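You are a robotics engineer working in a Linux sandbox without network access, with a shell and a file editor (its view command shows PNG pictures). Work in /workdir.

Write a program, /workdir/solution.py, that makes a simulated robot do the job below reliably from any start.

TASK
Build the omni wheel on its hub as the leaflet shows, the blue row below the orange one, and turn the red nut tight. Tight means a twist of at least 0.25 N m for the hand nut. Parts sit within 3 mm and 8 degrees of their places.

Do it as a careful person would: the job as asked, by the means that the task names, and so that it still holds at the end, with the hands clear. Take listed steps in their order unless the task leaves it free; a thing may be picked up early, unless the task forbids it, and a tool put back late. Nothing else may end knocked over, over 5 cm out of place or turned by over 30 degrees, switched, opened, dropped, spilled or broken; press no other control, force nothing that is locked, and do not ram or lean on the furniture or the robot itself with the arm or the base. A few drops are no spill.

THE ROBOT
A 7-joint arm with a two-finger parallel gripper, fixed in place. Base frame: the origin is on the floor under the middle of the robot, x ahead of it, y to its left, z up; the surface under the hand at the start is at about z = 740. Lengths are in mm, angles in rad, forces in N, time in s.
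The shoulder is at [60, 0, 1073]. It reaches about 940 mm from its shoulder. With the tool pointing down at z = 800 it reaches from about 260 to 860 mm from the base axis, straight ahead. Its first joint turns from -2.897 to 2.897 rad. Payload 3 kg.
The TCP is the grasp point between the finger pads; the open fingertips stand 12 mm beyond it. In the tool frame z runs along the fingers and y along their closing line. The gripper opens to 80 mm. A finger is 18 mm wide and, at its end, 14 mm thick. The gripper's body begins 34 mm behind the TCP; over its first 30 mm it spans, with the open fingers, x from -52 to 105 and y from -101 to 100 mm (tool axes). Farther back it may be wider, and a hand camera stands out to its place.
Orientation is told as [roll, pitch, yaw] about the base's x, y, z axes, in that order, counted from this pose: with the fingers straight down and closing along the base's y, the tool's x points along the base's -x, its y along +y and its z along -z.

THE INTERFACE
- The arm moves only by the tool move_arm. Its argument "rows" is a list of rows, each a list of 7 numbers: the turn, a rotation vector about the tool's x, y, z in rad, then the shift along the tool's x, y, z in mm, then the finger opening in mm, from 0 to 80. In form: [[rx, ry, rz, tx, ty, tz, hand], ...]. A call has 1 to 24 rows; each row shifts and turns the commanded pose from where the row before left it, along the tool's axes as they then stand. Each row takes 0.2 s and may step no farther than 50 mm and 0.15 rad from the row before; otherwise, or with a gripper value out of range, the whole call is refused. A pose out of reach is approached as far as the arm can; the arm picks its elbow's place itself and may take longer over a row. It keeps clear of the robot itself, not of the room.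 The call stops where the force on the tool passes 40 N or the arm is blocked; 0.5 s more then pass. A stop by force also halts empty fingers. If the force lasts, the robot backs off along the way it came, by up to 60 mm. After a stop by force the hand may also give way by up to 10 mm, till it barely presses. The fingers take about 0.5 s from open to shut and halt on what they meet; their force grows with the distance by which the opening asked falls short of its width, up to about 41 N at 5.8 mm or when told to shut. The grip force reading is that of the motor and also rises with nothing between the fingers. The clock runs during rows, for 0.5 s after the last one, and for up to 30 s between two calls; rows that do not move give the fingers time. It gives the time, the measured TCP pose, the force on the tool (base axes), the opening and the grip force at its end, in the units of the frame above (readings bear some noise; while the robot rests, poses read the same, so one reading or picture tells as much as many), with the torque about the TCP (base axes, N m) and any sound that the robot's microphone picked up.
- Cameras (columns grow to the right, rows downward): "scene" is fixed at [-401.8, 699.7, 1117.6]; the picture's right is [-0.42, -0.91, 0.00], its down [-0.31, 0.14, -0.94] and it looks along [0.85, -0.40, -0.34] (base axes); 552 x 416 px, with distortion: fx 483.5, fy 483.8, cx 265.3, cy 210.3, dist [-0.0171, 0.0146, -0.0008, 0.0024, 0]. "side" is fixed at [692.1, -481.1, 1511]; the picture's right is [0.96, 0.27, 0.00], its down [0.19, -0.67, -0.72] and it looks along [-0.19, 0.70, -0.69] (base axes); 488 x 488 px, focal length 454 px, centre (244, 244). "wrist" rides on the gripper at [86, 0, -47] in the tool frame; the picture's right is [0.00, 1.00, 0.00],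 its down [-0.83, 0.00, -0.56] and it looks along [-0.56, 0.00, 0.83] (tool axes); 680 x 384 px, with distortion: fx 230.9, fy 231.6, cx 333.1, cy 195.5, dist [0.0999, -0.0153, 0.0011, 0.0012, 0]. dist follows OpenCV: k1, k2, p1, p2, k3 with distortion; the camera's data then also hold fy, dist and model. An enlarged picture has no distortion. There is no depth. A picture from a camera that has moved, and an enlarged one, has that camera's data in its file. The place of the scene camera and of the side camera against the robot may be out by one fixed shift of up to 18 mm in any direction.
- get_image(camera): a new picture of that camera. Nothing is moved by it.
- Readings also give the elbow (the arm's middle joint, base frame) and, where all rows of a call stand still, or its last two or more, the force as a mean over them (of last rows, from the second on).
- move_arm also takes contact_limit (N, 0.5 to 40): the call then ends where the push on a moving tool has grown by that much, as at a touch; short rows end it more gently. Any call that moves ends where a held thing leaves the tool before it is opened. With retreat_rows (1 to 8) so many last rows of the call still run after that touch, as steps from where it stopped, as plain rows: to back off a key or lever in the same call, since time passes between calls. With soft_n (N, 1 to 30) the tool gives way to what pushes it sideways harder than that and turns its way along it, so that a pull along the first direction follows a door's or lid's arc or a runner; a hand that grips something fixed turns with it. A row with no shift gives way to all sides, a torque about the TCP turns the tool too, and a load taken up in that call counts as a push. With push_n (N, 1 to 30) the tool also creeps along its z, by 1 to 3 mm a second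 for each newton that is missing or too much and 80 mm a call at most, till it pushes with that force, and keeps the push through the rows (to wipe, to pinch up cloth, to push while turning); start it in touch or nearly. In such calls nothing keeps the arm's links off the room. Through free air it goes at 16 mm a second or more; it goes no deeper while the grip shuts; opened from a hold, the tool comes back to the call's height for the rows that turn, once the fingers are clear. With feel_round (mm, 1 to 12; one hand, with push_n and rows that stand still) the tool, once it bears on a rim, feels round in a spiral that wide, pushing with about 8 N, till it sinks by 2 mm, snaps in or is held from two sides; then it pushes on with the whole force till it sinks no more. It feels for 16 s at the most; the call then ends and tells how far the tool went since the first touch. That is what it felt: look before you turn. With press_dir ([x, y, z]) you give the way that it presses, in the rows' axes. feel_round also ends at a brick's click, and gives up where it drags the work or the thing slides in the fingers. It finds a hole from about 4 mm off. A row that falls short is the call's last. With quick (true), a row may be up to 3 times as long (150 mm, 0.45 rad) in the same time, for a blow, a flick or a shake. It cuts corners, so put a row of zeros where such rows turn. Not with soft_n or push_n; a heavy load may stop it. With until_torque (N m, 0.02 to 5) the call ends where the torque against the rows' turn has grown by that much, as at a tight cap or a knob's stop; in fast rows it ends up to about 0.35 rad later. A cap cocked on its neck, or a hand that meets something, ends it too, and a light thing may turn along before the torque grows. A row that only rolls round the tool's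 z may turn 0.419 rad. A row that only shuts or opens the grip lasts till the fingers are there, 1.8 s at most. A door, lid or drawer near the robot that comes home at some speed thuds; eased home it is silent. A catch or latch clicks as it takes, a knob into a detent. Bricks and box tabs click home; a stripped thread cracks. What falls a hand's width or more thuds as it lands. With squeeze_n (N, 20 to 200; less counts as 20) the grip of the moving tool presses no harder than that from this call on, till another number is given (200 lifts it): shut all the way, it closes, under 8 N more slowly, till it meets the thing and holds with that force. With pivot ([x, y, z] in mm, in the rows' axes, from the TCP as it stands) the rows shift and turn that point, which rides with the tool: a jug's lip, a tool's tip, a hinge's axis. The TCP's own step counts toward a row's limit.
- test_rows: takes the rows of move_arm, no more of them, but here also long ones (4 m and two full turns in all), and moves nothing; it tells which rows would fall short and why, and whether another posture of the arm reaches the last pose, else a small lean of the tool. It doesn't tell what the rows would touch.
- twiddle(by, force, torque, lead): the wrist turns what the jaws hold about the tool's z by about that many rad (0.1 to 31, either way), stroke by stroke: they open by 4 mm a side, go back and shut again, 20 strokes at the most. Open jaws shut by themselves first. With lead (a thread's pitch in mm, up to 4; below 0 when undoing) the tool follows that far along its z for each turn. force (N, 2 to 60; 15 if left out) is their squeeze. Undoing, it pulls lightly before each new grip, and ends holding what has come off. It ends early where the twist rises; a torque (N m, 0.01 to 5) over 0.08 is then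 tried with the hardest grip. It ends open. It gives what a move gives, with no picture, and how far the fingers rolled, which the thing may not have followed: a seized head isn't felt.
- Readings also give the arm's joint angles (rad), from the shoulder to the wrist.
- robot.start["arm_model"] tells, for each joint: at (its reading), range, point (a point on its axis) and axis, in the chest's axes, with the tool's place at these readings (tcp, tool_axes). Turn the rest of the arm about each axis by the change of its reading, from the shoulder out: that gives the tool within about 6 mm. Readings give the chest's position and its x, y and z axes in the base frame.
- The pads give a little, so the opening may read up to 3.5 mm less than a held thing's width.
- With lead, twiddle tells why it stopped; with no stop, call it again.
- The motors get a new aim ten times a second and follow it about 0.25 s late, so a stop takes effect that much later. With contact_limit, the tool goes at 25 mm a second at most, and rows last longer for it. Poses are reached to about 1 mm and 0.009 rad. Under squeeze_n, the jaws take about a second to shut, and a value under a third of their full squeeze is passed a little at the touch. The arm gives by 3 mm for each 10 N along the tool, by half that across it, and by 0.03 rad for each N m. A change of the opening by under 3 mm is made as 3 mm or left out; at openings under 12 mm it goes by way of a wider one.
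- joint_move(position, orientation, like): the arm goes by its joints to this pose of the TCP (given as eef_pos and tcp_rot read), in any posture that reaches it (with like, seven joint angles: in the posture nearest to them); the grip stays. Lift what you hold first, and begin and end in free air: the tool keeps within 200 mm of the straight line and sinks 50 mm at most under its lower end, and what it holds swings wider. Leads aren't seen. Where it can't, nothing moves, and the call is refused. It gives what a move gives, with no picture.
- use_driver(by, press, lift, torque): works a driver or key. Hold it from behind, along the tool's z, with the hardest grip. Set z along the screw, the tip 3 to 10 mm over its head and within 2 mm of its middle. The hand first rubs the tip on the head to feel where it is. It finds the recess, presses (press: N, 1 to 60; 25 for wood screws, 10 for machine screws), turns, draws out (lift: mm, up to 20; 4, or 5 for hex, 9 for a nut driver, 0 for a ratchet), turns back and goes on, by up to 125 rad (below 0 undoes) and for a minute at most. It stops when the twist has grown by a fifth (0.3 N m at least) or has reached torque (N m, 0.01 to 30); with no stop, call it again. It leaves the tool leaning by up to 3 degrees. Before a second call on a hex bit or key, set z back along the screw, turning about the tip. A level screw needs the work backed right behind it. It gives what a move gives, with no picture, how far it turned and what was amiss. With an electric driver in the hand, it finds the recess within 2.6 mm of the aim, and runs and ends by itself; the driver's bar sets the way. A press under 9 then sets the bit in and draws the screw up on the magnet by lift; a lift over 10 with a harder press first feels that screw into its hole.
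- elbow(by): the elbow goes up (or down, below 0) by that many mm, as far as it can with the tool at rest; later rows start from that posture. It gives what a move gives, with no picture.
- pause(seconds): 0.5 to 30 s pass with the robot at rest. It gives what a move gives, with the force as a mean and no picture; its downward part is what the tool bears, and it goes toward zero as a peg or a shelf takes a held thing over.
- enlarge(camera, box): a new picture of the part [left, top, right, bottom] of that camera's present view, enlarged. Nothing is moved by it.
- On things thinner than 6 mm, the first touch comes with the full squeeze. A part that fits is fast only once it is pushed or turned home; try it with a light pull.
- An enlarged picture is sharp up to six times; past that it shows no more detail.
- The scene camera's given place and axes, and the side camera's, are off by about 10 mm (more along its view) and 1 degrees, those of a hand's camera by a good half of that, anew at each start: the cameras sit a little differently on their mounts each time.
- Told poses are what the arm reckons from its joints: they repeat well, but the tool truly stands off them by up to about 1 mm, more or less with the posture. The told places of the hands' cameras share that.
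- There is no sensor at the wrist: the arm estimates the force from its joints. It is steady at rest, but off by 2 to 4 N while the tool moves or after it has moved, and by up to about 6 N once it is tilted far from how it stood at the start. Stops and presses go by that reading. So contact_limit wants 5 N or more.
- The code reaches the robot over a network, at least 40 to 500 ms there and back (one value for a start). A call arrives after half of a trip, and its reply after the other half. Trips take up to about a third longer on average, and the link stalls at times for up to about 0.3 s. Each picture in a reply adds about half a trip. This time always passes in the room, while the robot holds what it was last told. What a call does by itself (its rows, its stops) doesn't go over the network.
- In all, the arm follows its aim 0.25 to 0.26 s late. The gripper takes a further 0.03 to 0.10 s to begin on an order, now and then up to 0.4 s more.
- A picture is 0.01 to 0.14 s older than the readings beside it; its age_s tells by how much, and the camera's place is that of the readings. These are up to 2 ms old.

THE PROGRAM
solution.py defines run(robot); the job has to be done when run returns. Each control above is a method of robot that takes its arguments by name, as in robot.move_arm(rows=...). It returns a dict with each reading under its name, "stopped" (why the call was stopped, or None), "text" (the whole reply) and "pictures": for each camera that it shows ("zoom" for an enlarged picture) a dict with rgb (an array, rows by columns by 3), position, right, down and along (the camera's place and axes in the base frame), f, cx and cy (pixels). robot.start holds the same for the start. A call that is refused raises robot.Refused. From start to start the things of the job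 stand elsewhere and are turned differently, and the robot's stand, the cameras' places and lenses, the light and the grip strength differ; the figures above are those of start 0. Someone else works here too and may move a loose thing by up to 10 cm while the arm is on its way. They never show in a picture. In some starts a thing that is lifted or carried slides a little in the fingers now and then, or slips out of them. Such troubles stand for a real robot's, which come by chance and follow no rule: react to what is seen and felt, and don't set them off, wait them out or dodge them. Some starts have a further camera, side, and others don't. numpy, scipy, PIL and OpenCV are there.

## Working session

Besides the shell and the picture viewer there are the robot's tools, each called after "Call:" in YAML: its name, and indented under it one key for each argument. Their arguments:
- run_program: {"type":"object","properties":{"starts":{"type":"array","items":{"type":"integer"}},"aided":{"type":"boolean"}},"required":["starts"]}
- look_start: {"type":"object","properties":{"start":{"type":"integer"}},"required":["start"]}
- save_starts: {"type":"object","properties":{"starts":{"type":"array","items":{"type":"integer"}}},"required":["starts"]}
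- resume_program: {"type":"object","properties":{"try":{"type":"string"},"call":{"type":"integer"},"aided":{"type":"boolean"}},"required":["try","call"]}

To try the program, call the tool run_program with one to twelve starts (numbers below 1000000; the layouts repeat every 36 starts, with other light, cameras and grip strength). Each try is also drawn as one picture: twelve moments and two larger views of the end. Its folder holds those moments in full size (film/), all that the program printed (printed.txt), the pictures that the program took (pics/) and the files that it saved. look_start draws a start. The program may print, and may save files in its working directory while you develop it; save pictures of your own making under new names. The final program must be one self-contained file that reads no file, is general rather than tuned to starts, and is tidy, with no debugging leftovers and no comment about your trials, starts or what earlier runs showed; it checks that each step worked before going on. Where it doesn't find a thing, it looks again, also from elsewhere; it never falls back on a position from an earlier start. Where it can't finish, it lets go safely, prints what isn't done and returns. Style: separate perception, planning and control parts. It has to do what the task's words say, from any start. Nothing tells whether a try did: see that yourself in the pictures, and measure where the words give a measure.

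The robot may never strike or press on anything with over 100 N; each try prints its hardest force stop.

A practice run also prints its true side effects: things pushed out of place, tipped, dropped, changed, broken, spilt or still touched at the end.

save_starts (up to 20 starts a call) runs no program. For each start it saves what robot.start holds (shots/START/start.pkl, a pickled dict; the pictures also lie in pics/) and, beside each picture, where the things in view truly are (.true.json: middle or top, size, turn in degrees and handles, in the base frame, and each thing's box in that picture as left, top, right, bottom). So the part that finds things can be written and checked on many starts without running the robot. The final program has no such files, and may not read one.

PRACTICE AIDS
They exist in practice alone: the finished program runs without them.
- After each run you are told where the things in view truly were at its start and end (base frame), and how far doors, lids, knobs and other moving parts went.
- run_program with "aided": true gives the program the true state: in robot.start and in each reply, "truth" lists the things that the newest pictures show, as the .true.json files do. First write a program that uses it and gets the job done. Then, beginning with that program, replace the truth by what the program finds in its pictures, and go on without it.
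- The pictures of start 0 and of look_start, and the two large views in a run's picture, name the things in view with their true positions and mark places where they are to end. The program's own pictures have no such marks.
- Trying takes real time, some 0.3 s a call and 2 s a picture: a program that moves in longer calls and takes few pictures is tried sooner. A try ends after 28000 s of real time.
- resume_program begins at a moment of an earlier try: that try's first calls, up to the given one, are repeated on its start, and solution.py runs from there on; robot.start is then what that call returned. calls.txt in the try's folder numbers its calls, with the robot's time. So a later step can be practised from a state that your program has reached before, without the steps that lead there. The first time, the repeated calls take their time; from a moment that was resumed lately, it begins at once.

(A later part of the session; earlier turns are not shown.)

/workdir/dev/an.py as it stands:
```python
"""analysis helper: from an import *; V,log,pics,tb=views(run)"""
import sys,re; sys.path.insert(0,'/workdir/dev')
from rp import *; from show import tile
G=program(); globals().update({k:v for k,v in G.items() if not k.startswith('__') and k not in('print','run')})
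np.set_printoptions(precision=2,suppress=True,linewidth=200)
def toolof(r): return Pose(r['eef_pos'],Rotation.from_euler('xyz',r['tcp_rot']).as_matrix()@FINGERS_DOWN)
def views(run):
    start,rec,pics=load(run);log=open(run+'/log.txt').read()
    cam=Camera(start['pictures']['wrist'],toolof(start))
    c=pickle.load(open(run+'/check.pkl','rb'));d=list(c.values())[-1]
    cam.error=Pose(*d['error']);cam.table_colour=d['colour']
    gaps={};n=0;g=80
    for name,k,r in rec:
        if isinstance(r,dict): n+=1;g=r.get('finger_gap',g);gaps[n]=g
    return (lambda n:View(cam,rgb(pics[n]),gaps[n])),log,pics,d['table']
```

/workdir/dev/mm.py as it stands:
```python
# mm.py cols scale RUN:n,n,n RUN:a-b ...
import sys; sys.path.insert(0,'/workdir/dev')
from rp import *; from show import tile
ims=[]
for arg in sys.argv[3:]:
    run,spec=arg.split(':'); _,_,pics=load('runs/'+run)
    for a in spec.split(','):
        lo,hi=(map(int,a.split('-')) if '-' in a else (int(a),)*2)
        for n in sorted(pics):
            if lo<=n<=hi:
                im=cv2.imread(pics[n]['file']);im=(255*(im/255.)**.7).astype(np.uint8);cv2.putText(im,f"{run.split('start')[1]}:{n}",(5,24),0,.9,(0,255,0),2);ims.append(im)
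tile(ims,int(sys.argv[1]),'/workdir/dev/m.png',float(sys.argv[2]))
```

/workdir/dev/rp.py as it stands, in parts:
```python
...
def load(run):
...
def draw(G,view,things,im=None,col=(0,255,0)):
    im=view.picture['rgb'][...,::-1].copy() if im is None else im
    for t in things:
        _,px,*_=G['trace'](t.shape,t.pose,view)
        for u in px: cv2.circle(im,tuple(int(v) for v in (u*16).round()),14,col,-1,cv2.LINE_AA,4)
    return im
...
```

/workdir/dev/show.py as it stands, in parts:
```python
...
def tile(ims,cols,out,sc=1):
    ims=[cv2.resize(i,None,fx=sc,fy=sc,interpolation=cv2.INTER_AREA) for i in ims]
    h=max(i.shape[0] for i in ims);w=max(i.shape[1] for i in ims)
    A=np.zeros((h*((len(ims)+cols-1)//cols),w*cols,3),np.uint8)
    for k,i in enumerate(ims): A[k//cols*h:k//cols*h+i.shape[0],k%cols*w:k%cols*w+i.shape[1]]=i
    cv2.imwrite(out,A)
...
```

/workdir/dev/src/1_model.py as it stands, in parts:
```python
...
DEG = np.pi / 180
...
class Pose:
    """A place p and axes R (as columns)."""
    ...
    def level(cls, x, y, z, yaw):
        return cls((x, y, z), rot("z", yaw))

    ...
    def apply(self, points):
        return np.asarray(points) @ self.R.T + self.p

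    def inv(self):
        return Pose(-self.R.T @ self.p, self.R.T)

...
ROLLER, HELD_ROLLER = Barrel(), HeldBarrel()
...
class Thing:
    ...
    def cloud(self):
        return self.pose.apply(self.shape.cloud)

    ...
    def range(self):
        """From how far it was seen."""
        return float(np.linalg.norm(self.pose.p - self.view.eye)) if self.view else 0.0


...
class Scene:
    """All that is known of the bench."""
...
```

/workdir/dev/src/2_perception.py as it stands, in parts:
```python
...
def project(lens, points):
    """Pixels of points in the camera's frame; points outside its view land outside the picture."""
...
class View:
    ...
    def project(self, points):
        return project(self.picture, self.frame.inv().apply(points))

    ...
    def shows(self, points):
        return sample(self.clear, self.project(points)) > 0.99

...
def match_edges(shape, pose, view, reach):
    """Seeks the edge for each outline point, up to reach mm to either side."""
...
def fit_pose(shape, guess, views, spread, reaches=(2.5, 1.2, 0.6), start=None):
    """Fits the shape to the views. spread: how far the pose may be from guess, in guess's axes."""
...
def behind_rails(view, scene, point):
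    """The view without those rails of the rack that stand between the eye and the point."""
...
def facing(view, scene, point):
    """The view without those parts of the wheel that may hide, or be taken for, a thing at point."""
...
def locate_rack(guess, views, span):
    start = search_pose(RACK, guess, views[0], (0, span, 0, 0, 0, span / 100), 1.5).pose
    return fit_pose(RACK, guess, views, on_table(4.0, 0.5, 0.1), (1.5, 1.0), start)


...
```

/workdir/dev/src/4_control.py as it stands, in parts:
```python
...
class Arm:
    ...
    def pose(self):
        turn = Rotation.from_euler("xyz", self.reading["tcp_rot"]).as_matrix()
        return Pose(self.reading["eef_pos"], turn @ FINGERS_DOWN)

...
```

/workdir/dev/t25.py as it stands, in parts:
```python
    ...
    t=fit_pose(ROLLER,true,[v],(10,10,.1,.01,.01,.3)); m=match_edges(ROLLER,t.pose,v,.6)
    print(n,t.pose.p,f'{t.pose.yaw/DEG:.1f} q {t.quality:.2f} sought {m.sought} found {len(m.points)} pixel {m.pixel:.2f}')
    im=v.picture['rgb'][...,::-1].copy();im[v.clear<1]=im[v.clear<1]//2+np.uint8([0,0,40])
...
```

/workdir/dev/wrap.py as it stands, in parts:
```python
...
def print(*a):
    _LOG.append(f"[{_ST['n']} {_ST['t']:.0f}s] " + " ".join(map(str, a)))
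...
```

View /workdir/dev/m.png

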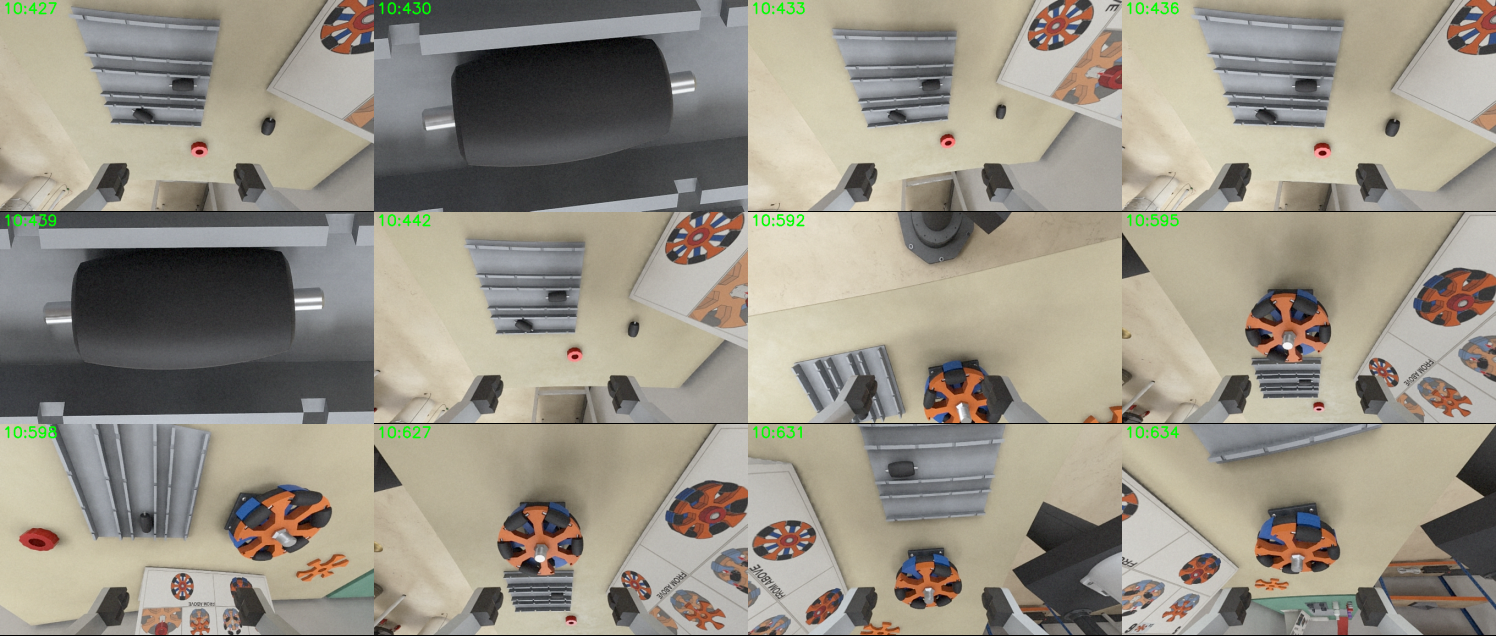

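```bash
cd /workdir && cat > dev/t27.py <<'EOF'
from an import *
V,log,pics,tb=views('runs/020_start10')
c=pickle.load(open('runs/020_start10/check.pkl','rb'));d=list(c.values())[-1]
sc=Scene(table=tb); sc.rack,sc.base,sc.hub=map(G['_unpack'],d['fix'])
true=Pose.level(658.2,192.1,tb+14.9,48*DEG)
ims=[]
for n in (430,439,748,757,831,965):
    v=behind_rails(facing(V(n),sc,true.p),sc,true.p)
    t=fit_pose(ROLLER,true,[v],(10,10,.1,.01,.01,.3)); m=match_edges(ROLLER,t.pose,v,.6)
    print(n,t.pose.p,f'{t.pose.yaw/DEG:.1f} q {t.quality:.2f} sought {m.sought} found {len(m.points)} pixel {m.pixel:.2f}')
    im=cv2.convertScaleAbs(v.picture['rgb'][...,::-1].copy(),alpha=1.8);im[v.clear<1]=im[v.clear<1]//4*3+np.uint8([0,0,40])
    im=draw(G,v,[t],im)
    for q in v.project(t.pose.apply(m.points)): cv2.circle(im,tuple(int(x) for x in q),3,(0,255,255),-1)
    cv2.putText(im,str(n),(5,24),0,.9,(0,255,0),2);ims.append(im)
tile(ims,2,'dev/m.png',1)
EOF
python dev/t27.py; grep "rack\|stock" runs/020_start13/log.txt | cut -c1-900; grep "measured\|gone\|picked\|feel short [1-9][0-9]\|feel short [3-9]\|released roller \[[0-9. ]* 75" runs/020_start13/log.txt | awk -F'[[ ]' '$2>430' | cut -c1-150 | head -40
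```

```text
430 [654.14 195.44 755.68] 46.0 q 0.32 sought 49 found 22 pixel 0.09
439 [655.42 196.08 755.7 ] 50.3 q 0.33 sought 49 found 19 pixel 0.09
748 [656.05 195.92 755.66] 48.3 q 0.30 sought 50 found 24 pixel 0.10
757 [654.09 196.19 755.71] 43.8 q 0.37 sought 47 found 21 pixel 0.09
831 [654.53 195.46 755.69] 45.1 q 0.28 sought 49 found 19 pixel 0.09
965 [654.99 196.08 755.69] 48.9 q 0.35 sought 49 found 21 pixel 0.09
[29 46s] rack [590.3 184.7 740.5] yaw 44.7 tilt 0.0 q 0.85
[83 127s] stock roller [428. 256. 751.] 0.97; roller [572. 374. 751.] 0.93; orangeCarrier [352. 571. 741.] 0.94; roller [795.  45. 751.] 0.90; roller [564. 154. 755.] 0.53; roller [543.  14. 751.] 0.98; roller [489.  56. 751.] 0.98; roller [456. 130. 751.] 1.00; nut [639. -49. 739.] 0.66; roller [386. 180. 751.] 0.96; roller [788. 172. 751.] 0.96; roller [277. 317. 751.] 1.00; blueCover [ 67. 663. 740.] 0.94; blueCarrier [178. 431. 740.] 0.95; orangeCover [251. 752. 740.] 0.85; roller [195. 589. 751.] 0.94; roller [695.  49. 751.] 0.97
[441 531s]  measured roller [562.  155.1 755.3] yaw 80.1 tilt 0.0 q 0.80
[445 537s]  picked final=False gap 22.4 open 61 tilt 0 hand [0. 0. 6.] yaw 45
[448 542s]   feel short 3.9 [695.   48.7 761.3] [0.5, 2.0, 2.8]
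[450 544s]  released roller [695.   48.8 755.6] yaw 89.9 tilt 0.5 q 0.00
[459 550s]  measured roller [696.8  49.3 755.2] yaw 102.0 tilt 3.7 q 0.80
[461 553s]   feel short 9.4 [697.1  50.7 770.5] [0.3, 2.9, 2.5]
[478 575s]  measured roller [697.1  49.1 755.3] yaw 102.0 tilt 3.8 q 0.81
[480 578s]   feel short 8.9 [697.6  50.  770.2] [-1.0, 2.2, 0.7]
[570 694s]  measured roller [697.2  49.1 755.2] yaw 102.0 tilt 3.3 q 0.74
[572 697s]   feel short 9.2 [696.7  50.8 770.2] [1.2, 2.6, 2.2]
[588 721s]  measured roller [697.   51.7 751.6] yaw 102.0 tilt 1.9 q 0.69
[592 726s]   feel short 12.5 [696.7  50.7 770. ] [-2.1, 1.2, 1.6]
[682 841s]  measured roller [698.   49.1 755. ] yaw 102.0 tilt 3.6 q 0.79
[685 845s]   feel short 9.1 [698.6  49.6 770.1] [0.8, 3.3, 1.7]
[702 868s]  measured roller [697.9  48.9 755.7] yaw 102.3 tilt 4.2 q 0.76
[704 872s]   feel short 8.8 [697.2  49.7 770.5] [0.7, 3.3, 1.6]
[794 986s]  measured roller [698.1  49.1 755.1] yaw 102.1 tilt 3.4 q 0.84
[797 990s]   feel short 9.3 [698.2  49.5 770.4] [0.1, 3.1, 1.4]
[813 1013s]  measured roller [698.3  49.  755.6] yaw 102.2 tilt 3.9 q 0.76
[815 1016s]   feel short 8.8 [698.7  49.3 770.4] [-0.5, 1.7, 2.3]
[905 1130s]  measured roller [698.4  49.4 755.3] yaw 102.0 tilt 3.3 q 0.78
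[907 1133s]   feel short 8.9 [698.4  50.5 770.2] [-1.0, 2.5, 3.5]
[923 1155s]  measured roller [698.6  49.2 755.6] yaw 102.1 tilt 4.0 q 0.79
[925 1158s]   feel short 9.0 [698.7  50.9 770.5] [0.5, 2.8, 2.1]
[1011 1264s]  gone
[1089 1357s]  measured roller [698.6  49.3 755.2] yaw 102.1 tilt 3.7 q 0.79
[1091 1360s]   feel short 9.2 [698.9  49.5 770.4] [-1.0, 2.3, 2.1]
[1107 1381s]  measured roller [699.   49.2 755.6] yaw 102.1 tilt 4.2 q 0.76
[1111 1386s]   feel short 8.8 [699.   50.4 770.4] [-0.5, 2.0, 2.7]
```

View /workdir/dev/m.png

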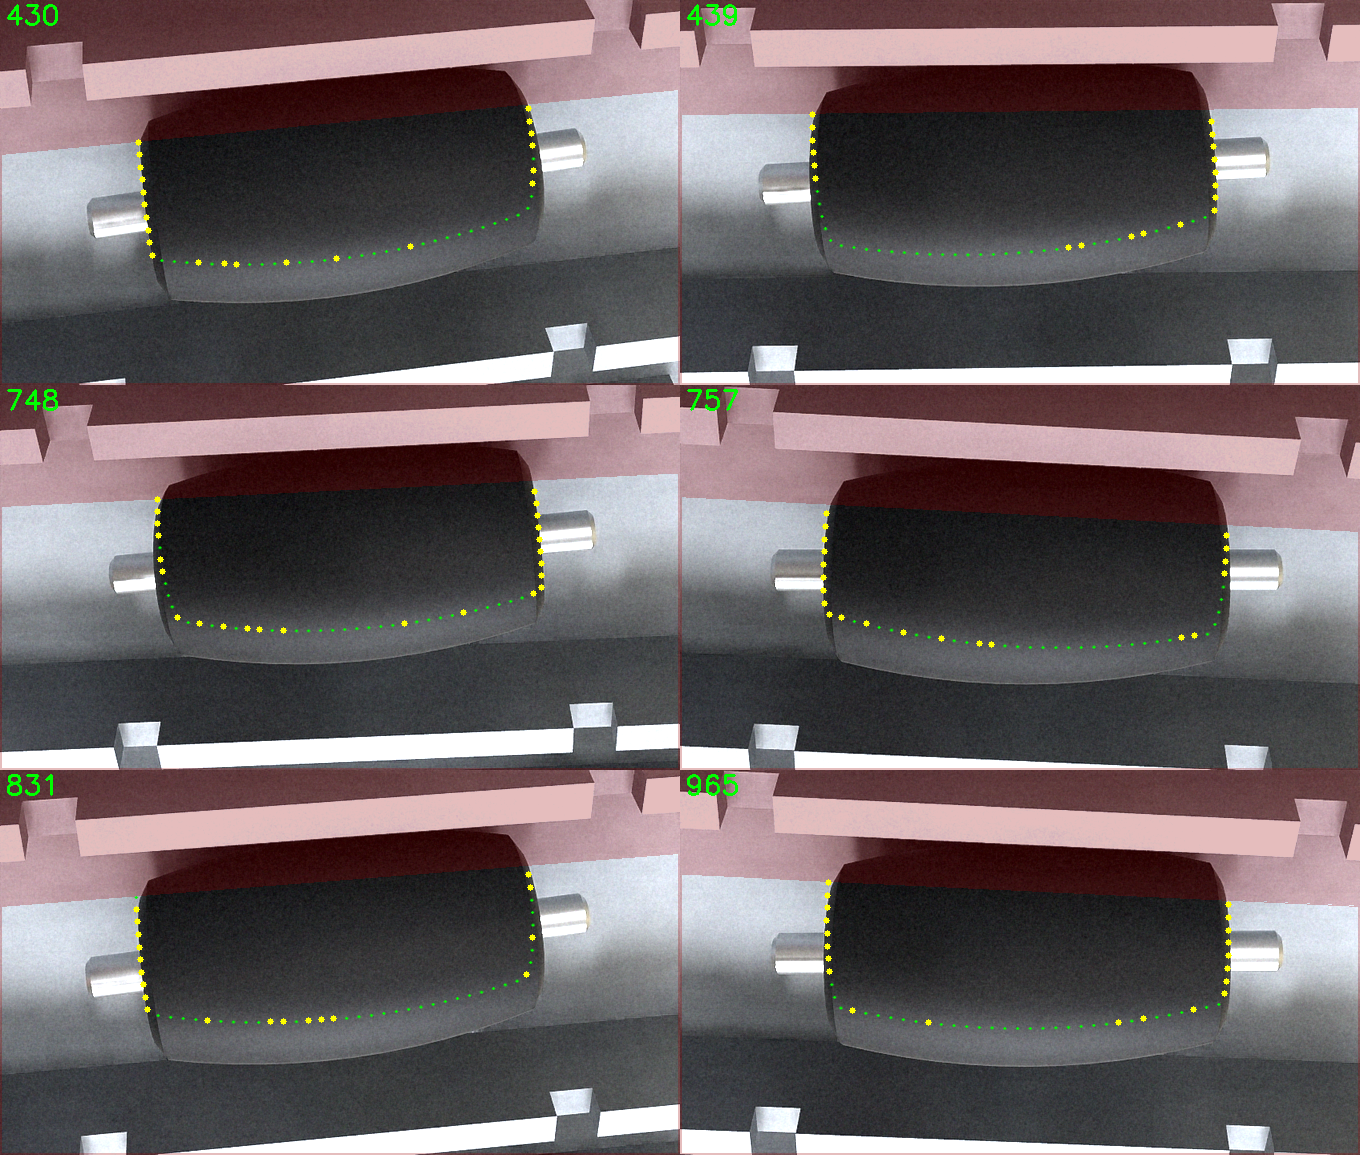

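```bash
cd /workdir && python dev/mm.py 3 0.75 020_start13:2-6,436-464
```

```text
(no output)
```

View /workdir/dev/m.png

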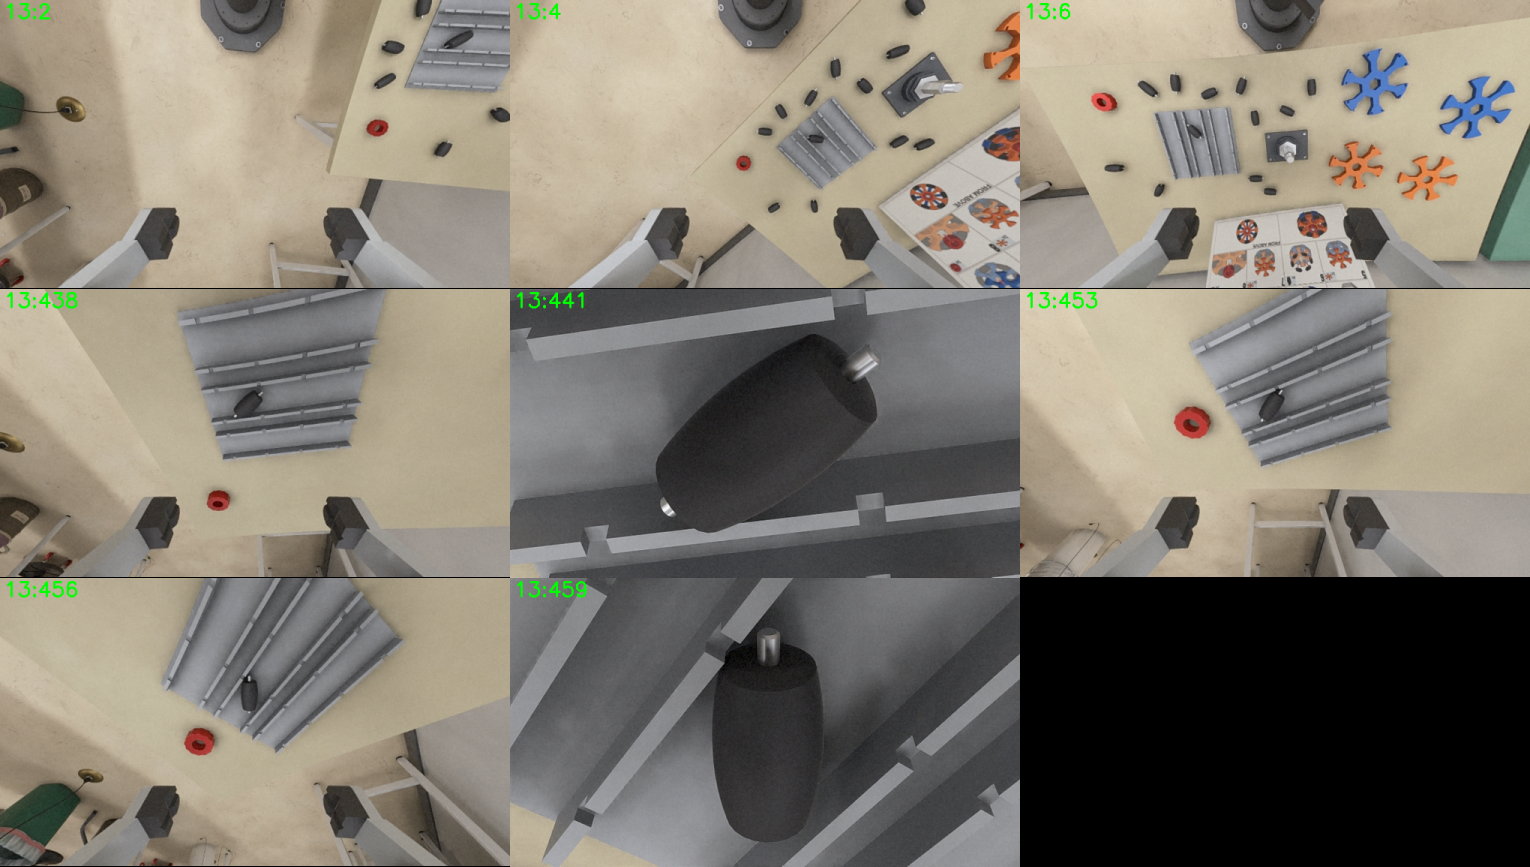

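View /workdir/runs/020_start13/film.png

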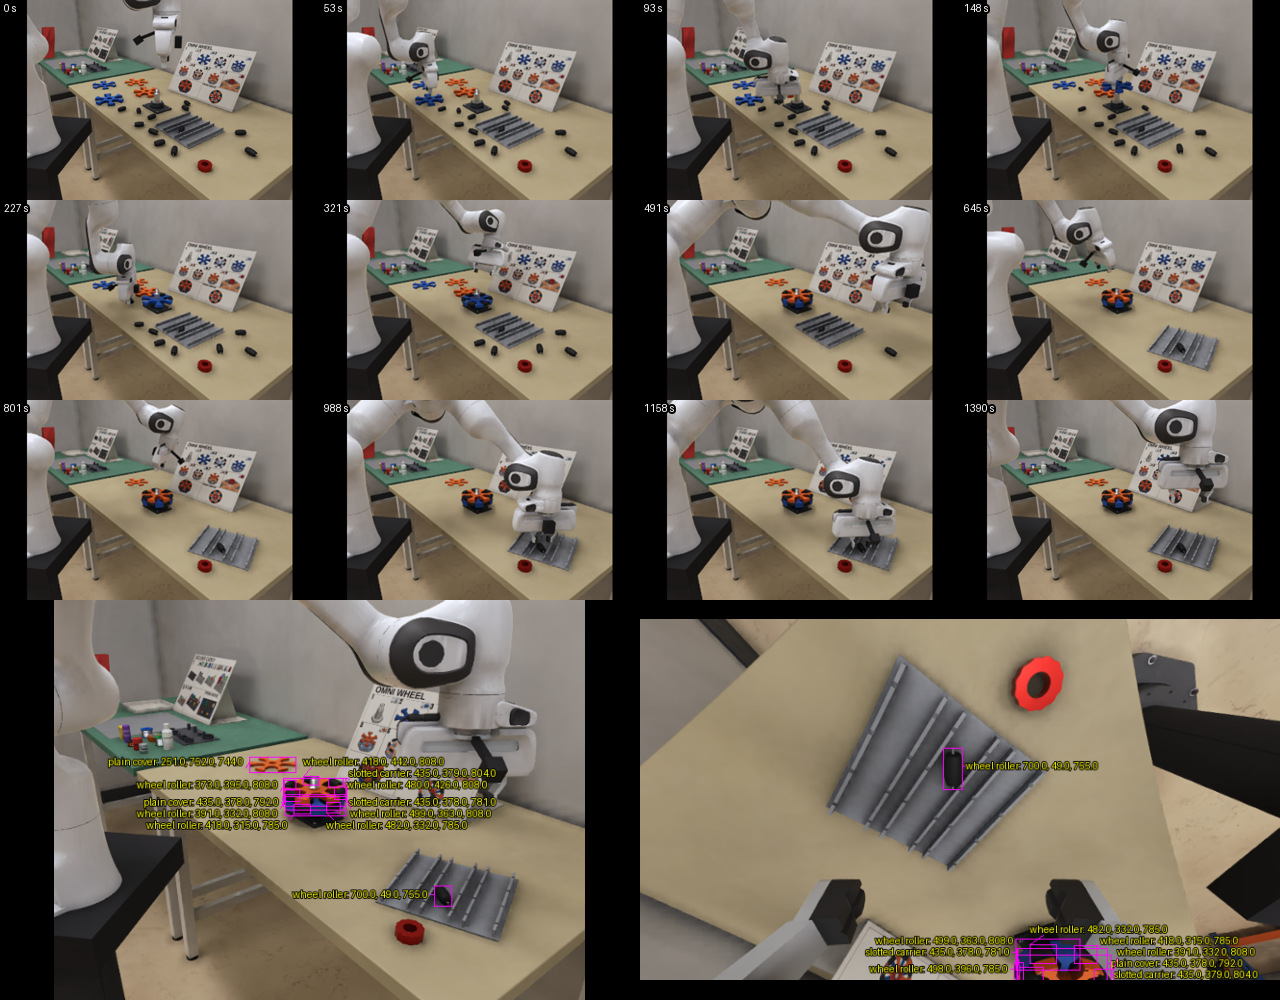

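```bash
cd /workdir && python - <<'EOF'
import sys;sys.path.insert(0,'dev')
from rp import *
start,rec,pics=load('runs/020_start13')
n=0
for name,k,r in rec:
    if isinstance(r,dict):
        n+=1
        if 440<=n<=452: print(n,name,r.get('eef_pos'),r.get('tcp_rot'),r.get('ft_force'),r.get('moment'),r.get('finger_gap'),r.get('sound'))
EOF
```

```text
440 move_arm [561.9, 155.2, 806.2] [0.003, 0.0, -0.946] [0.6, 2.6, 0.6] [-0.48, 0.13, -0.09] 60.5 None
441 enlarge None None None None None None
442 move_arm [561.8, 155.6, 789.4] [0.002, 0.0, -0.955] [1.4, 2.5, 1.4] [-0.3, 0.28, 0.0] 60.5 None
443 move_arm [562.6, 154.8, 760.9] [0.003, 0.0, -0.955] [1.1, 3.0, 1.5] [-0.39, 0.15, -0.03] 60.5 None
444 move_arm [562.7, 155.5, 761.0] [0.004, 0.0, -0.962] [1.0, 3.1, 1.1] [-0.32, 0.12, -0.17] 22.4 None
445 move_arm [562.6, 155.1, 806.4] [0.0, -0.002, -0.958] [0.4, 2.8, -3.7] [-0.45, 0.15, 0.04] 22.4 None
446 test_rows None None None None None None
447 move_arm [694.3, 48.6, 792.0] [0.0, 0.003, -0.787] [-0.3, 3.5, -2.4] [-0.57, 0.1, -0.08] 22.1 None
448 move_arm [695.0, 48.7, 761.3] [0.009, 0.003, -0.787] [0.5, 2.0, 2.8] [-0.25, 0.35, -0.28] 21.8 None
449 move_arm [695.1, 48.9, 761.2] [0.007, 0.005, -0.785] [0.7, 2.9, 2.0] [-0.27, 0.43, -0.25] 32.6 None
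450 move_arm [694.6, 48.8, 806.4] [0.009, 0.004, -0.787] [0.1, 2.3, 0.5] [-0.25, 0.31, -0.32] 34.0 None
451 test_rows None None None None None None
452 move_arm [687.3, 55.2, 916.7] [0.007, 0.004, -0.787] [-0.8, 1.8, 0.8] [-0.17, 0.26, -0.13] 79.9 None
```

```bash
cd /workdir && grep -h "picked final=False" runs/01[2-9]_*/log.txt runs/020_*/log.txt | sed 's/.*gap/gap/' | awk '{y=$NF; if(y<0)y+=360; y=y%180; print y, $0}' | sort -n | cut -c1-90 | uniq | head -70; ls dev/*.py | tr '\n' ' '; ls dev/*.pkl; cat shots/13/pics/000_scene.true.json 2>/dev/null | head -c 600; ls shots/13 shots/13/pics
```

```text
0 gap 19.7 open 34 tilt 0 hand [0.  0.  8.5] yaw 180
0 gap 19.7 open 34 tilt 3 hand [0.  0.  8.5] yaw -0
0 gap 19.7 open 34 tilt 4 hand [0.  0.  8.5] yaw 180
0 gap 19.8 open 34 tilt 1 hand [0.  0.  8.5] yaw 180
0 gap 19.8 open 34 tilt 4 hand [0.  0.  8.5] yaw -0
0 gap 19.8 open 34 tilt 4 hand [0.  0.  8.5] yaw 180
0 gap 19.8 open 34 tilt 5 hand [0.  0.  8.5] yaw 180
0 gap 19.8 open 34 tilt 6 hand [0.  0.  8.5] yaw 180
0 gap 19.8 open 34 tilt 8 hand [0.  0.  8.5] yaw 180
0 gap 19.8 open 34 tilt 9 hand [0.  0.  8.5] yaw 180
0 gap 20.0 open 34 tilt 0 hand [-4.  0.  6.] yaw 180
0 gap 20.0 open 34 tilt 0 hand [0.  0.  8.5] yaw -0
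0 gap 20.0 open 34 tilt 1 hand [0.  0.  8.5] yaw -0
0 gap 20.0 open 34 tilt 1 hand [0.  0.  8.5] yaw 180
0 gap 20.0 open 34 tilt 20 hand [2.1 0.  5.6] yaw 180
0 gap 20.0 open 34 tilt 3 hand [-4.  0.  6.] yaw 180
0 gap 20.0 open 34 tilt 3 hand [0.  0.  8.5] yaw -0
0 gap 20.0 open 34 tilt 4 hand [0.  0.  8.5] yaw 180
0 gap 20.0 open 34 tilt 5 hand [0.  0.  8.5] yaw 180
0 gap 20.0 open 34 tilt 6 hand [0.  0.  8.5] yaw 180
0 gap 20.0 open 34 tilt 7 hand [0.  0.  8.5] yaw 180
0 gap 20.0 open 34 tilt 8 hand [0.  0.  8.5] yaw 180
0 gap 20.1 open 34 tilt 1 hand [0.  0.  8.5] yaw 180
0 gap 20.1 open 34 tilt 2 hand [0.  0.  8.5] yaw 180
0 gap 20.1 open 34 tilt 4 hand [-1.5  0.   8.4] yaw 180
0 gap 20.1 open 34 tilt 4 hand [0.  0.  8.5] yaw -0
0 gap 20.1 open 34 tilt 4 hand [0.  0.  8.5] yaw 180
0 gap 20.1 open 34 tilt 5 hand [0.  0.  8.5] yaw 180
0 gap 20.1 open 34 tilt 7 hand [-2.9  0.   6.6] yaw -0
0 gap 20.1 open 34 tilt 8 hand [0.  0.  8.5] yaw 180
0 gap 20.2 open 34 tilt 21 hand [2.1 0.  5.6] yaw 180
0 gap 20.3 open 34 tilt 37 hand [-5.2  0.   6.7] yaw -0
0 gap 20.5 open 34 tilt 1 hand [-4.  0.  6.] yaw 180
0 gap 20.5 open 34 tilt 1 hand [0.  0.  8.5] yaw 180
0 gap 20.5 open 34 tilt 8 hand [0.  0.  8.5] yaw 180
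10 gap 20.0 open 37 tilt 8 hand [-1.5 -0.3  8.4] yaw -170
10 gap 20.7 open 37 tilt 8 hand [-3.9 -0.7  6. ] yaw -170
10 gap 21.2 open 37 tilt 2 hand [-3.9 -0.7  6. ] yaw -170
15 gap 41.8 open 57 tilt 40 hand [-9.  -2.4 17.1] yaw 15
15 gap 42.1 open 57 tilt 30 hand [-6.4 -1.7 17.5] yaw 15
20 gap 20.2 open 42 tilt 2 hand [0. 0. 6.] yaw 20
20 gap 20.5 open 35 tilt 4 hand [0. 0. 6.] yaw -160
30 gap 56.9 open 74 tilt 22 hand [ 0.  0. 17.] yaw -150
30 gap 57.1 open 74 tilt 22 hand [ 0.  0. 17.] yaw -150
30 gap 57.2 open 74 tilt 15 hand [ 0.   0.  16.4] yaw -150
45 gap 22.4 open 61 tilt 0 hand [0. 0. 6.] yaw 45
82 gap 48.3 open 62 tilt 45 hand [0.2 1.4 7.1] yaw -98
82 gap 48.9 open 62 tilt 1 hand [0. 0. 6.] yaw -98
90 gap 12.1 open 24 tilt 22 hand [ -0.  -40.5  17. ] yaw -90
90 gap 48.5 open 62 tilt 2 hand [0. 0. 6.] yaw -90
90 gap 48.7 open 62 tilt 0 hand [0. 0. 6.] yaw -90
90 gap 48.8 open 62 tilt 1 hand [0.  0.  8.5] yaw -90
90 gap 48.8 open 62 tilt 2 hand [0. 0. 6.] yaw -90
90 gap 49.0 open 62 tilt 0 hand [0.  0.  8.5] yaw 90
90 gap 49.0 open 62 tilt 0 hand [0. 0. 6.] yaw -90
90 gap 49.0 open 62 tilt 0 hand [0. 0. 6.] yaw 90
90 gap 49.0 open 62 tilt 1 hand [0. 0. 6.] yaw -90
90 gap 49.0 open 62 tilt 1 hand [0. 0. 6.] yaw 90
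90 gap 49.0 open 62 tilt 10 hand [-0.  -1.   5.9] yaw 90
90 gap 49.0 open 62 tilt 10 hand [0.  1.5 8.4] yaw 90
90 gap 49.0 open 62 tilt 2 hand [0.  0.  8.5] yaw 90
90 gap 49.0 open 62 tilt 2 hand [0. 0. 6.] yaw -90
90 gap 49.1 open 62 tilt 0 hand [0. 0. 6.] yaw -90
90 gap 49.1 open 62 tilt 0 hand [0. 0. 6.] yaw 90
90 gap 49.1 open 62 tilt 1 hand [0. 0. 6.] yaw 90
90 gap 49.1 open 62 tilt 10 hand [0.  1.  5.9] yaw 90
90 gap 49.1 open 62 tilt 38 hand [0.  0.5 7.2] yaw -90
90 gap 49.3 open 62 tilt 0 hand [0. 0. 6.] yaw 90
90 gap 49.3 open 62 tilt 4 hand [0.  0.  8.5] yaw -90
90 gap 56.6 open 74 tilt 22 hand [ 0.  0. 17.] yaw -90
dev/an.py dev/e1.py dev/e2.py dev/e3.py dev/e30.py dev/e31.py dev/e32.py dev/e4.py dev/e5.py dev/e6.py dev/e7.py dev/ed.py dev/fit1.py dev/fit2.py dev/fit3.py dev/mm.py dev/mont.py dev/ortho.py dev/rect.py dev/resume.py dev/rp.py dev/show.py dev/t1.py dev/t10.py dev/t11.py dev/t12.py dev/t13.py dev/t14.py dev/t15.py dev/t16.py dev/t17.py dev/t18.py dev/t19.py dev/t2.py dev/t20.py dev/t21.py dev/t22.py dev/t23.py dev/t24.py dev/t25.py dev/t26.py dev/t27.py dev/t3.py dev/t4.py dev/t5.py dev/t6.py dev/t7.py dev/t8.py dev/t9.py dev/vis0.py dev/wrap.py dev/x1.py dev/x2.py dev/xlib.py dev/err012.pkl
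{"time_s": 0.0, "things": [{"name": "slotted carrier", "centre": [177.0, 431.0, 747.0], "size": [143.0, 149.0, 14.0], "yaw": 86.0, "tilt": 0, "foot_top_z": [740.0, 754.0], "box": [141, 194, 201, 222]}, {"name": "wheel roller", "centre": [277.0, 318.0, 751.0], "size": [50.0, 21.0, 21.0], "yaw": -131.0, "tilt": 0, "foot_top_z": [740.0, 761.0], "box": [188, 220, 207, 233]}, {"name": "wheel roller", "centre": [359.0, 310.0, 751.0], "size": [50.0, 21.0, 21.0], "yaw": 106.0, "tilt": 0, "foot_top_z": [740.0, 761.0], "box": [227, 224, 238, 237]}, {"name": "wheel roller", "centre": [562.0, 155.0, 755.0shots/13:
pics
start.pkl

shots/13/pics:
000_scene.json
000_scene.png
000_scene.true.json
000_side.json
000_side.png
000_side.true.json
000_wrist.json
000_wrist.png
000_wrist.true.json
```

```bash
cd /workdir && grep -H "picked final=False" runs/01[2-9]_*/log.txt runs/020_*/log.txt | grep "open [56][0-9] " | grep -v "yaw -*90$" | cut -c1-140; python - <<'EOF'
import json,glob,numpy as np
for s in range(36):
    seen={}
    for f in glob.glob(f'/workdir/shots/{s}/pics/*.true.json'):
        for t in json.load(open(f))['things']: seen[tuple(t['centre'])]=t
    T=list(seen.values())
    r=[(t['centre'],t['yaw'],t['tilt']) for t in T if 'roller' in t['name'] and t['centre'][2]>752]
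    if r: print(s,r)
EOF
grep -h "s\] rack" runs/0*/log.txt | cut -d']' -f2- | sort | uniq | head -40; cat dev/t17.py | head -40
```

```text
runs/019_start11/log.txt:[571 725s]  picked final=False gap 48.3 open 62 tilt 45 hand [0.2 1.4 7.1] yaw -98
runs/019_start6/log.txt:[581 944s]  picked final=False gap 42.1 open 57 tilt 30 hand [-6.4 -1.7 17.5] yaw 15
runs/020_start10/log.txt:[452 559s]  picked final=False gap 39.2 open 55 tilt 1 hand [0. 0. 6.] yaw 112
runs/020_start10/log.txt:[518 636s]  picked final=False gap 48.2 open 62 tilt 19 hand [-0.8  2.8  8. ] yaw 106
runs/020_start12/log.txt:[442 564s]  picked final=False gap 48.4 open 62 tilt 1 hand [0. 0. 6.] yaw -82
runs/020_start13/log.txt:[445 537s]  picked final=False gap 22.4 open 61 tilt 0 hand [0. 0. 6.] yaw 45
runs/020_start15/log.txt:[474 586s]  picked final=False gap 47.9 open 62 tilt 0 hand [0. 0. 6.] yaw -82
runs/020_start15/log.txt:[567 692s]  picked final=False gap 41.8 open 57 tilt 40 hand [-9.  -2.4 17.1] yaw 15
runs/020_start25/log.txt:[103 191s]  picked final=False gap 49.0 open 62 tilt 10 hand [ 0.7 -4.9  5.2] yaw -82
runs/020_start28/log.txt:[55 104s]  picked final=False gap 48.8 open 62 tilt 10 hand [ 0.7 -4.9  5.2] yaw -82
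runs/020_start3/log.txt:[510 615s]  picked final=False gap 48.2 open 62 tilt 45 hand [-0.8  6.   6. ] yaw -82
runs/020_start8/log.txt:[93 162s]  picked final=False gap 48.9 open 62 tilt 1 hand [0. 0. 6.] yaw -98
0 [([602.0, 150.0, 755.0], -132.0, 0)]
2 [([533.0, 214.0, 755.0], 55.0, 3), ([695.0, 271.0, 755.0], 63.0, 3), ([467.0, 231.0, 753.0], -131.0, 16)]
7 [([727.0, -176.0, 755.0], -172.0, 0)]
9 [([583.0, 106.0, 755.0], 49.0, 0)]
10 [([655.0, 83.0, 755.0], 11.0, 0), ([659.0, 192.0, 755.0], -132.0, 0)]
11 [([506.0, -216.0, 755.0], 47.0, 3)]
12 [([534.0, 220.0, 755.0], -141.0, 0)]
13 [([562.0, 155.0, 755.0], 80.0, 0)]
15 [([716.0, 182.0, 755.0], 29.0, 3)]
17 [([520.0, 292.0, 755.0], -118.0, 0)]
25 [([574.0, -311.0, 755.0], 8.0, 3), ([681.0, -97.0, 759.0], 176.0, 0)]
26 [([549.0, 183.0, 755.0], 37.0, 0)]
28 [([303.0, 421.0, 754.0], 140.0, 19), ([405.0, 335.0, 759.0], -150.0, 0)]
29 [([689.0, 221.0, 755.0], 50.0, 0)]
30 [([501.0, 64.0, 759.0], 178.0, 0)]
31 [([479.0, 192.0, 755.0], -103.0, 3)]
34 [([544.0, 127.0, 755.0], -124.0, 4)]
 rack [ 448.4 -237.5  740.8] yaw -0.8 tilt 0.0 q 0.91
 rack [ 449.4 -284.9  741.2] yaw 0.2 tilt 0.0 q 0.89
 rack [ 596.2 -286.4  740.7] yaw -0.3 tilt 0.0 q 0.77
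 rack [ 596.7 -286.8  740.8] yaw -0.4 tilt 0.0 q 0.78
 rack [ 596.9 -287.9  742.4] yaw -0.6 tilt 0.0 q 0.79
 rack [ 643.7 -306.8  740.6] yaw -1.1 tilt 0.0 q 0.70
 rack [ 644.  -306.2  740.8] yaw -0.9 tilt 0.0 q 0.70
 rack [514.3 185.3 740.6] yaw 45.7 tilt 0.0 q 0.88
 rack [516.4 186.  739.8] yaw 45.3 tilt 0.0 q 0.89
 rack [551.9 220.9 740.6] yaw 45.2 tilt 0.0 q 0.91
 rack [553.4 219.5 740.2] yaw 44.8 tilt 0.0 q 0.91
 rack [581.6 261.  740.8] yaw 46.4 tilt 0.0 q 0.84
 rack [584.8 119.2 741.1] yaw 46.3 tilt 0.0 q 0.73
 rack [586.9 115.1 741.2] yaw 45.3 tilt 0.0 q 0.73
 rack [588.2 115.7 741.2] yaw 45.2 tilt 0.0 q 0.73
 rack [590.3 184.7 740.5] yaw 44.7 tilt 0.0 q 0.85
 rack [621.6 222.8 740.5] yaw 45.3 tilt 0.0 q 0.83
 rack [622.4 148.  740.5] yaw 44.8 tilt 0.0 q 0.77
 rack [623.2 221.1 740.4] yaw 45.2 tilt 0.0 q 0.89
 rack [625.3 149.9 740.9] yaw 44.6 tilt 0.0 q 0.82
 rack [656.4 187.2 741. ] yaw 45.7 tilt 0.0 q 0.84
 rack [657.  116.9 740.8] yaw 45.4 tilt 0.0 q 0.70
 rack [658.7 115.6 741.2] yaw 45.1 tilt 0.0 q 0.74
 rack [659.8 115.1 741.2] yaw 45.1 tilt 0.0 q 0.74
 rack [659.8 115.5 741.1] yaw 45.0 tilt 0.0 q 0.72
 rack [660.7 116.6 741.6] yaw 45.0 tilt 0.0 q 0.74
 rack [674.   90.5 740.9] yaw 47.1 tilt 0.0 q 0.66
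 rack [693.2 150.2 740.8] yaw 45.0 tilt 0.0 q 0.65
 rack [693.4 218.1 741.1] yaw 44.9 tilt 0.0 q 0.74
import sys;sys.path.insert(0,'dev');from t3 import *
np.set_printoptions(precision=2,suppress=True,linewidth=200)
def toolof(r): return Pose(r['eef_pos'],Rotation.from_euler('xyz',r['tcp_rot']).as_matrix()@FINGERS_DOWN)
def cases(runs):
  for s in runs:
    V,log,pics,tb=setup2(f'runs/{s}');start,rec,_=load(f'runs/{s}');rec=[x for x in rec if isinstance(x[2],dict)]
    for m in list(re.finditer(r'\[(\d+) \d+s\]  measured roller \[([-\d. ]+)\] yaw ([-\d.]+).*\n\[(\d+) \d+s\]  picked final=True.*\n\[(\d+) \d+s\]   held.*\n\[(\d+) \d+s\]   held',log))[:6]:
        n=int(m[1]);p=np.array(m[2].split(),float)
        if p[2]>tb+17: continue
        sc=Scene(table=tb+(4 if p[2]>tb+13.5 else 0))
        t=locate_roller(Pose.level(p[0],p[1],p[2],float(m[3])*DEG),[V(max(k for k in pics if k<n)),V(n)],sc)
        tool=toolof(rec[int(m[4])-2][2]);h=tool.inv()@t.pose
        h=Pose([h.p[0],0,h.p[2]],h.R)
        yield s,h,V(int(m[5])),V(int(m[6]))
if __name__=='__main__':
  C=list(cases(['014_start0','014_start22','014_start5','014_start11']))
  for pin in (24.6,24.8,25.0):
    G['PIN_END']=pin;o=[]
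    for s,h,v,w in C:
        f=locate_held(Thing(ROLLER,h),v);b=fit_pose(ROLLER,v.tool@f.pose,[v],(4,.5,4,.01,.1,.01),(1.5,.8,.4,.15));bp=v.tool.inv()@b.pose
        o.append(np.r_[f.pose.p-h.p,to_rotvec(f.pose.R@h.R.T)[1]/DEG,f.quality,bp.p-h.p,to_rotvec(bp.R@h.R.T)[1]/DEG,b.quality])
        if pin==24.8: print(s,h.p,o[-1])
    print(pin,np.median(o,0),np.std(o,0))
```

```bash
cd /workdir && cat > dev/t28.py <<'EOF'
from an import *
import time
for s in (10,15,9):
    V,log,pics,tb=views(f'runs/020_start{s}')
    c=pickle.load(open(f'runs/020_start{s}/check.pkl','rb'))
    print(s,[(k,d['fix'][0][1].round(1)) for k,d in c.items()])
    d=list(c.values())[0]
    sc=Scene(table=tb); sc.rack,sc.base,sc.hub=map(G['_unpack'],d['fix'])
    k=0
    for n in sorted(pics):
        if 'dist' not in pics[n] or n>640: continue
        v=V(n);r=np.linalg.norm(v.eye-sc.rack.pose.p);sh=v.shows(sc.rack.cloud()).mean()
        if r>400 or sh<.5: continue
        t0=time.time();t=locate_rack(sc.rack.pose,[v],6.);o=sc.rack.pose.inv()@t.pose
        print(f'  {n} r {r:.0f} shown {sh:.2f} off {o.p} {o.yaw/DEG:.1f} q {t.quality:.2f} {time.time()-t0:.2f}s')
EOF
python dev/t28.py
```

```text
10 [(44, array([625.3, 149.9, 740.9])), (120, array([625.3, 149.9, 740.9])), (149, array([625.3, 149.9, 740.9])), (293, array([625.3, 149.9, 740.9])), (322, array([625.3, 149.9, 740.9])), (348, array([625.3, 149.9, 740.9]))]
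  31 r 360 shown 0.85 off [ 0.89  4.45 -1.1 ] 0.0 q 0.84 0.01s
  47 r 366 shown 0.86 off [-1.45  4.7  -1.19] 0.1 q 0.84 0.01s
  59 r 382 shown 0.93 off [-0.01  4.93 -1.34] 0.1 q 0.79 0.01s
  63 r 386 shown 0.96 off [-0.01  5.5  -1.33] 0.0 q 0.77 0.01s
  69 r 314 shown 1.00 off [ 0.59  3.35 -1.41] 0.0 q 0.85 0.01s
  84 r 284 shown 1.00 off [ 0.87  0.32 -1.75] 0.1 q 0.85 0.01s
  266 r 331 shown 0.99 off [-1.66  1.59 -1.84] 0.0 q 0.70 0.01s
  402 r 340 shown 0.52 off [-0.07 -2.89 -1.18] -0.2 q 0.82 0.01s
  427 r 253 shown 1.00 off [ 1.31  3.4  -2.11] 0.0 q 0.75 0.01s
  433 r 287 shown 1.00 off [ 0.65  3.8  -1.37] 0.1 q 0.74 0.01s
  436 r 250 shown 1.00 off [ 1.87  2.79 -1.92] 0.0 q 0.74 0.01s
  442 r 291 shown 1.00 off [ 1.22  3.8  -1.09] 0.0 q 0.70 0.01s
  445 r 229 shown 0.77 off [ 1.55  1.89 -2.31] 0.0 q 0.78 0.01s
  526 r 325 shown 1.00 off [ 1.33 -2.55 -1.42] -0.1 q 0.76 0.01s
  529 r 351 shown 1.00 off [-1.99 -3.78 -0.82] -0.1 q 0.70 0.01s
  560 r 284 shown 1.00 off [ 0.73  0.11 -1.77] 0.0 q 0.86 0.01s
  569 r 316 shown 1.00 off [ 0.14  2.85 -1.2 ] 0.1 q 0.82 0.01s
  585 r 396 shown 0.96 off [ 2.29  5.65 -1.14] 0.0 q 0.77 0.01s
  589 r 391 shown 0.94 off [-0.71  5.55 -1.39] 0.0 q 0.69 0.01s
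  598 r 252 shown 0.95 off [-0.47  1.48 -2.46] -0.0 q 0.75 0.01s
  601 r 312 shown 1.00 off [ 0.77  2.07 -1.46] 0.0 q 0.88 0.01s
  604 r 316 shown 1.00 off [ 0.33  3.16 -1.3 ] 0.0 q 0.82 0.01s
  613 r 284 shown 1.00 off [ 0.51  0.43 -1.84] 0.0 q 0.87 0.01s
  616 r 391 shown 0.94 off [ 0.04  5.62 -1.44] 0.1 q 0.75 0.01s
  620 r 397 shown 0.96 off [ 2.99  5.55 -1.05] 0.1 q 0.76 0.01s
  631 r 240 shown 0.69 off [ 0.77  0.66 -1.85] -0.0 q 0.80 0.01s
15 [(44, array([657. , 116.9, 740.8])), (128, array([657. , 116.9, 740.8])), (157, array([657. , 116.9, 740.8])), (296, array([657. , 116.9, 740.8])), (324, array([657. , 116.9, 740.8])), (352, array([657. , 116.9, 740.8])), (510, array([657. , 116.9, 740.8])), (556, array([657. , 116.9, 740.8]))]
  31 r 360 shown 0.89 off [ 0.25  0.54 -1.13] -0.1 q 0.35 0.01s
  47 r 364 shown 0.92 off [ 3.75  0.31 -1.65] 0.1 q 0.58 0.01s
  53 r 388 shown 0.97 off [ 2.    1.04 -1.2 ] 0.1 q 0.74 0.01s
  57 r 376 shown 0.95 off [ 0.02 -2.65 -0.96] 0.2 q 0.75 0.01s
  84 r 284 shown 1.00 off [ 0.48 -2.64 -1.43] 0.1 q 0.88 0.01s
  93 r 328 shown 0.61 off [-0.01 -3.96 -1.47] 0.2 q 0.76 0.01s
  112 r 305 shown 0.96 off [ 0.03 -1.01 -1.65] 0.0 q 0.79 0.01s
  181 r 379 shown 0.79 off [ 0.75  1.34 -0.96] 0.0 q 0.72 0.01s
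  227 r 361 shown 0.96 off [-0.41  0.38 -1.09] 0.1 q 0.73 0.01s
  270 r 300 shown 0.99 off [ 0.16 -2.84 -2.04] 0.2 q 0.62 0.01s
  355 r 256 shown 0.55 off [ 1.96 -4.77 -1.23] 0.1 q 0.66 0.01s
  398 r 316 shown 0.95 off [-1.67 -7.07 -0.95] 0.1 q 0.80 0.01s
  419 r 340 shown 0.75 off [-0.13 -8.66 -0.71] -0.3 q 0.72 0.01s
  466 r 251 shown 0.94 off [ 2.1  -6.79 -1.6 ] 0.1 q 0.83 0.01s
  634 r 384 shown 0.99 off [ 0.01  0.68 -1.04] 0.1 q 0.68 0.01s
9 [(44, array([674. ,  90.5, 740.9])), (80, array([674. ,  90.5, 740.9])), (106, array([674. ,  90.5, 740.9])), (249, array([674. ,  90.5, 740.9])), (278, array([674. ,  90.5, 740.9])), (306, array([674. ,  90.5, 740.9])), (466, array([674. ,  90.5, 740.9])), (495, array([674. ,  90.5, 740.9]))]
  31 r 379 shown 0.77 off [ 2.28  3.78 -0.7 ] 0.1 q 0.83 0.01s
  133 r 331 shown 0.97 off [-0.02  3.74 -0.68] 0.2 q 0.74 0.01s
  309 r 303 shown 1.00 off [ 0.23  0.62 -2.33] 0.1 q 0.69 0.01s
  330 r 237 shown 0.67 off [ 1.73  0.11 -2.  ] 0.1 q 0.82 0.01s
  345 r 340 shown 1.00 off [ 0.21  3.26 -1.26] 0.2 q 0.76 0.01s
  348 r 374 shown 0.99 off [ 0.49  4.87 -0.5 ] 0.3 q 0.65 0.01s
  415 r 309 shown 0.82 off [-0.05 -0.31 -1.38] 0.1 q 0.76 0.01s
  441 r 334 shown 0.97 off [-0.24 -2.1  -1.72] 0.0 q 0.77 0.01s
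```

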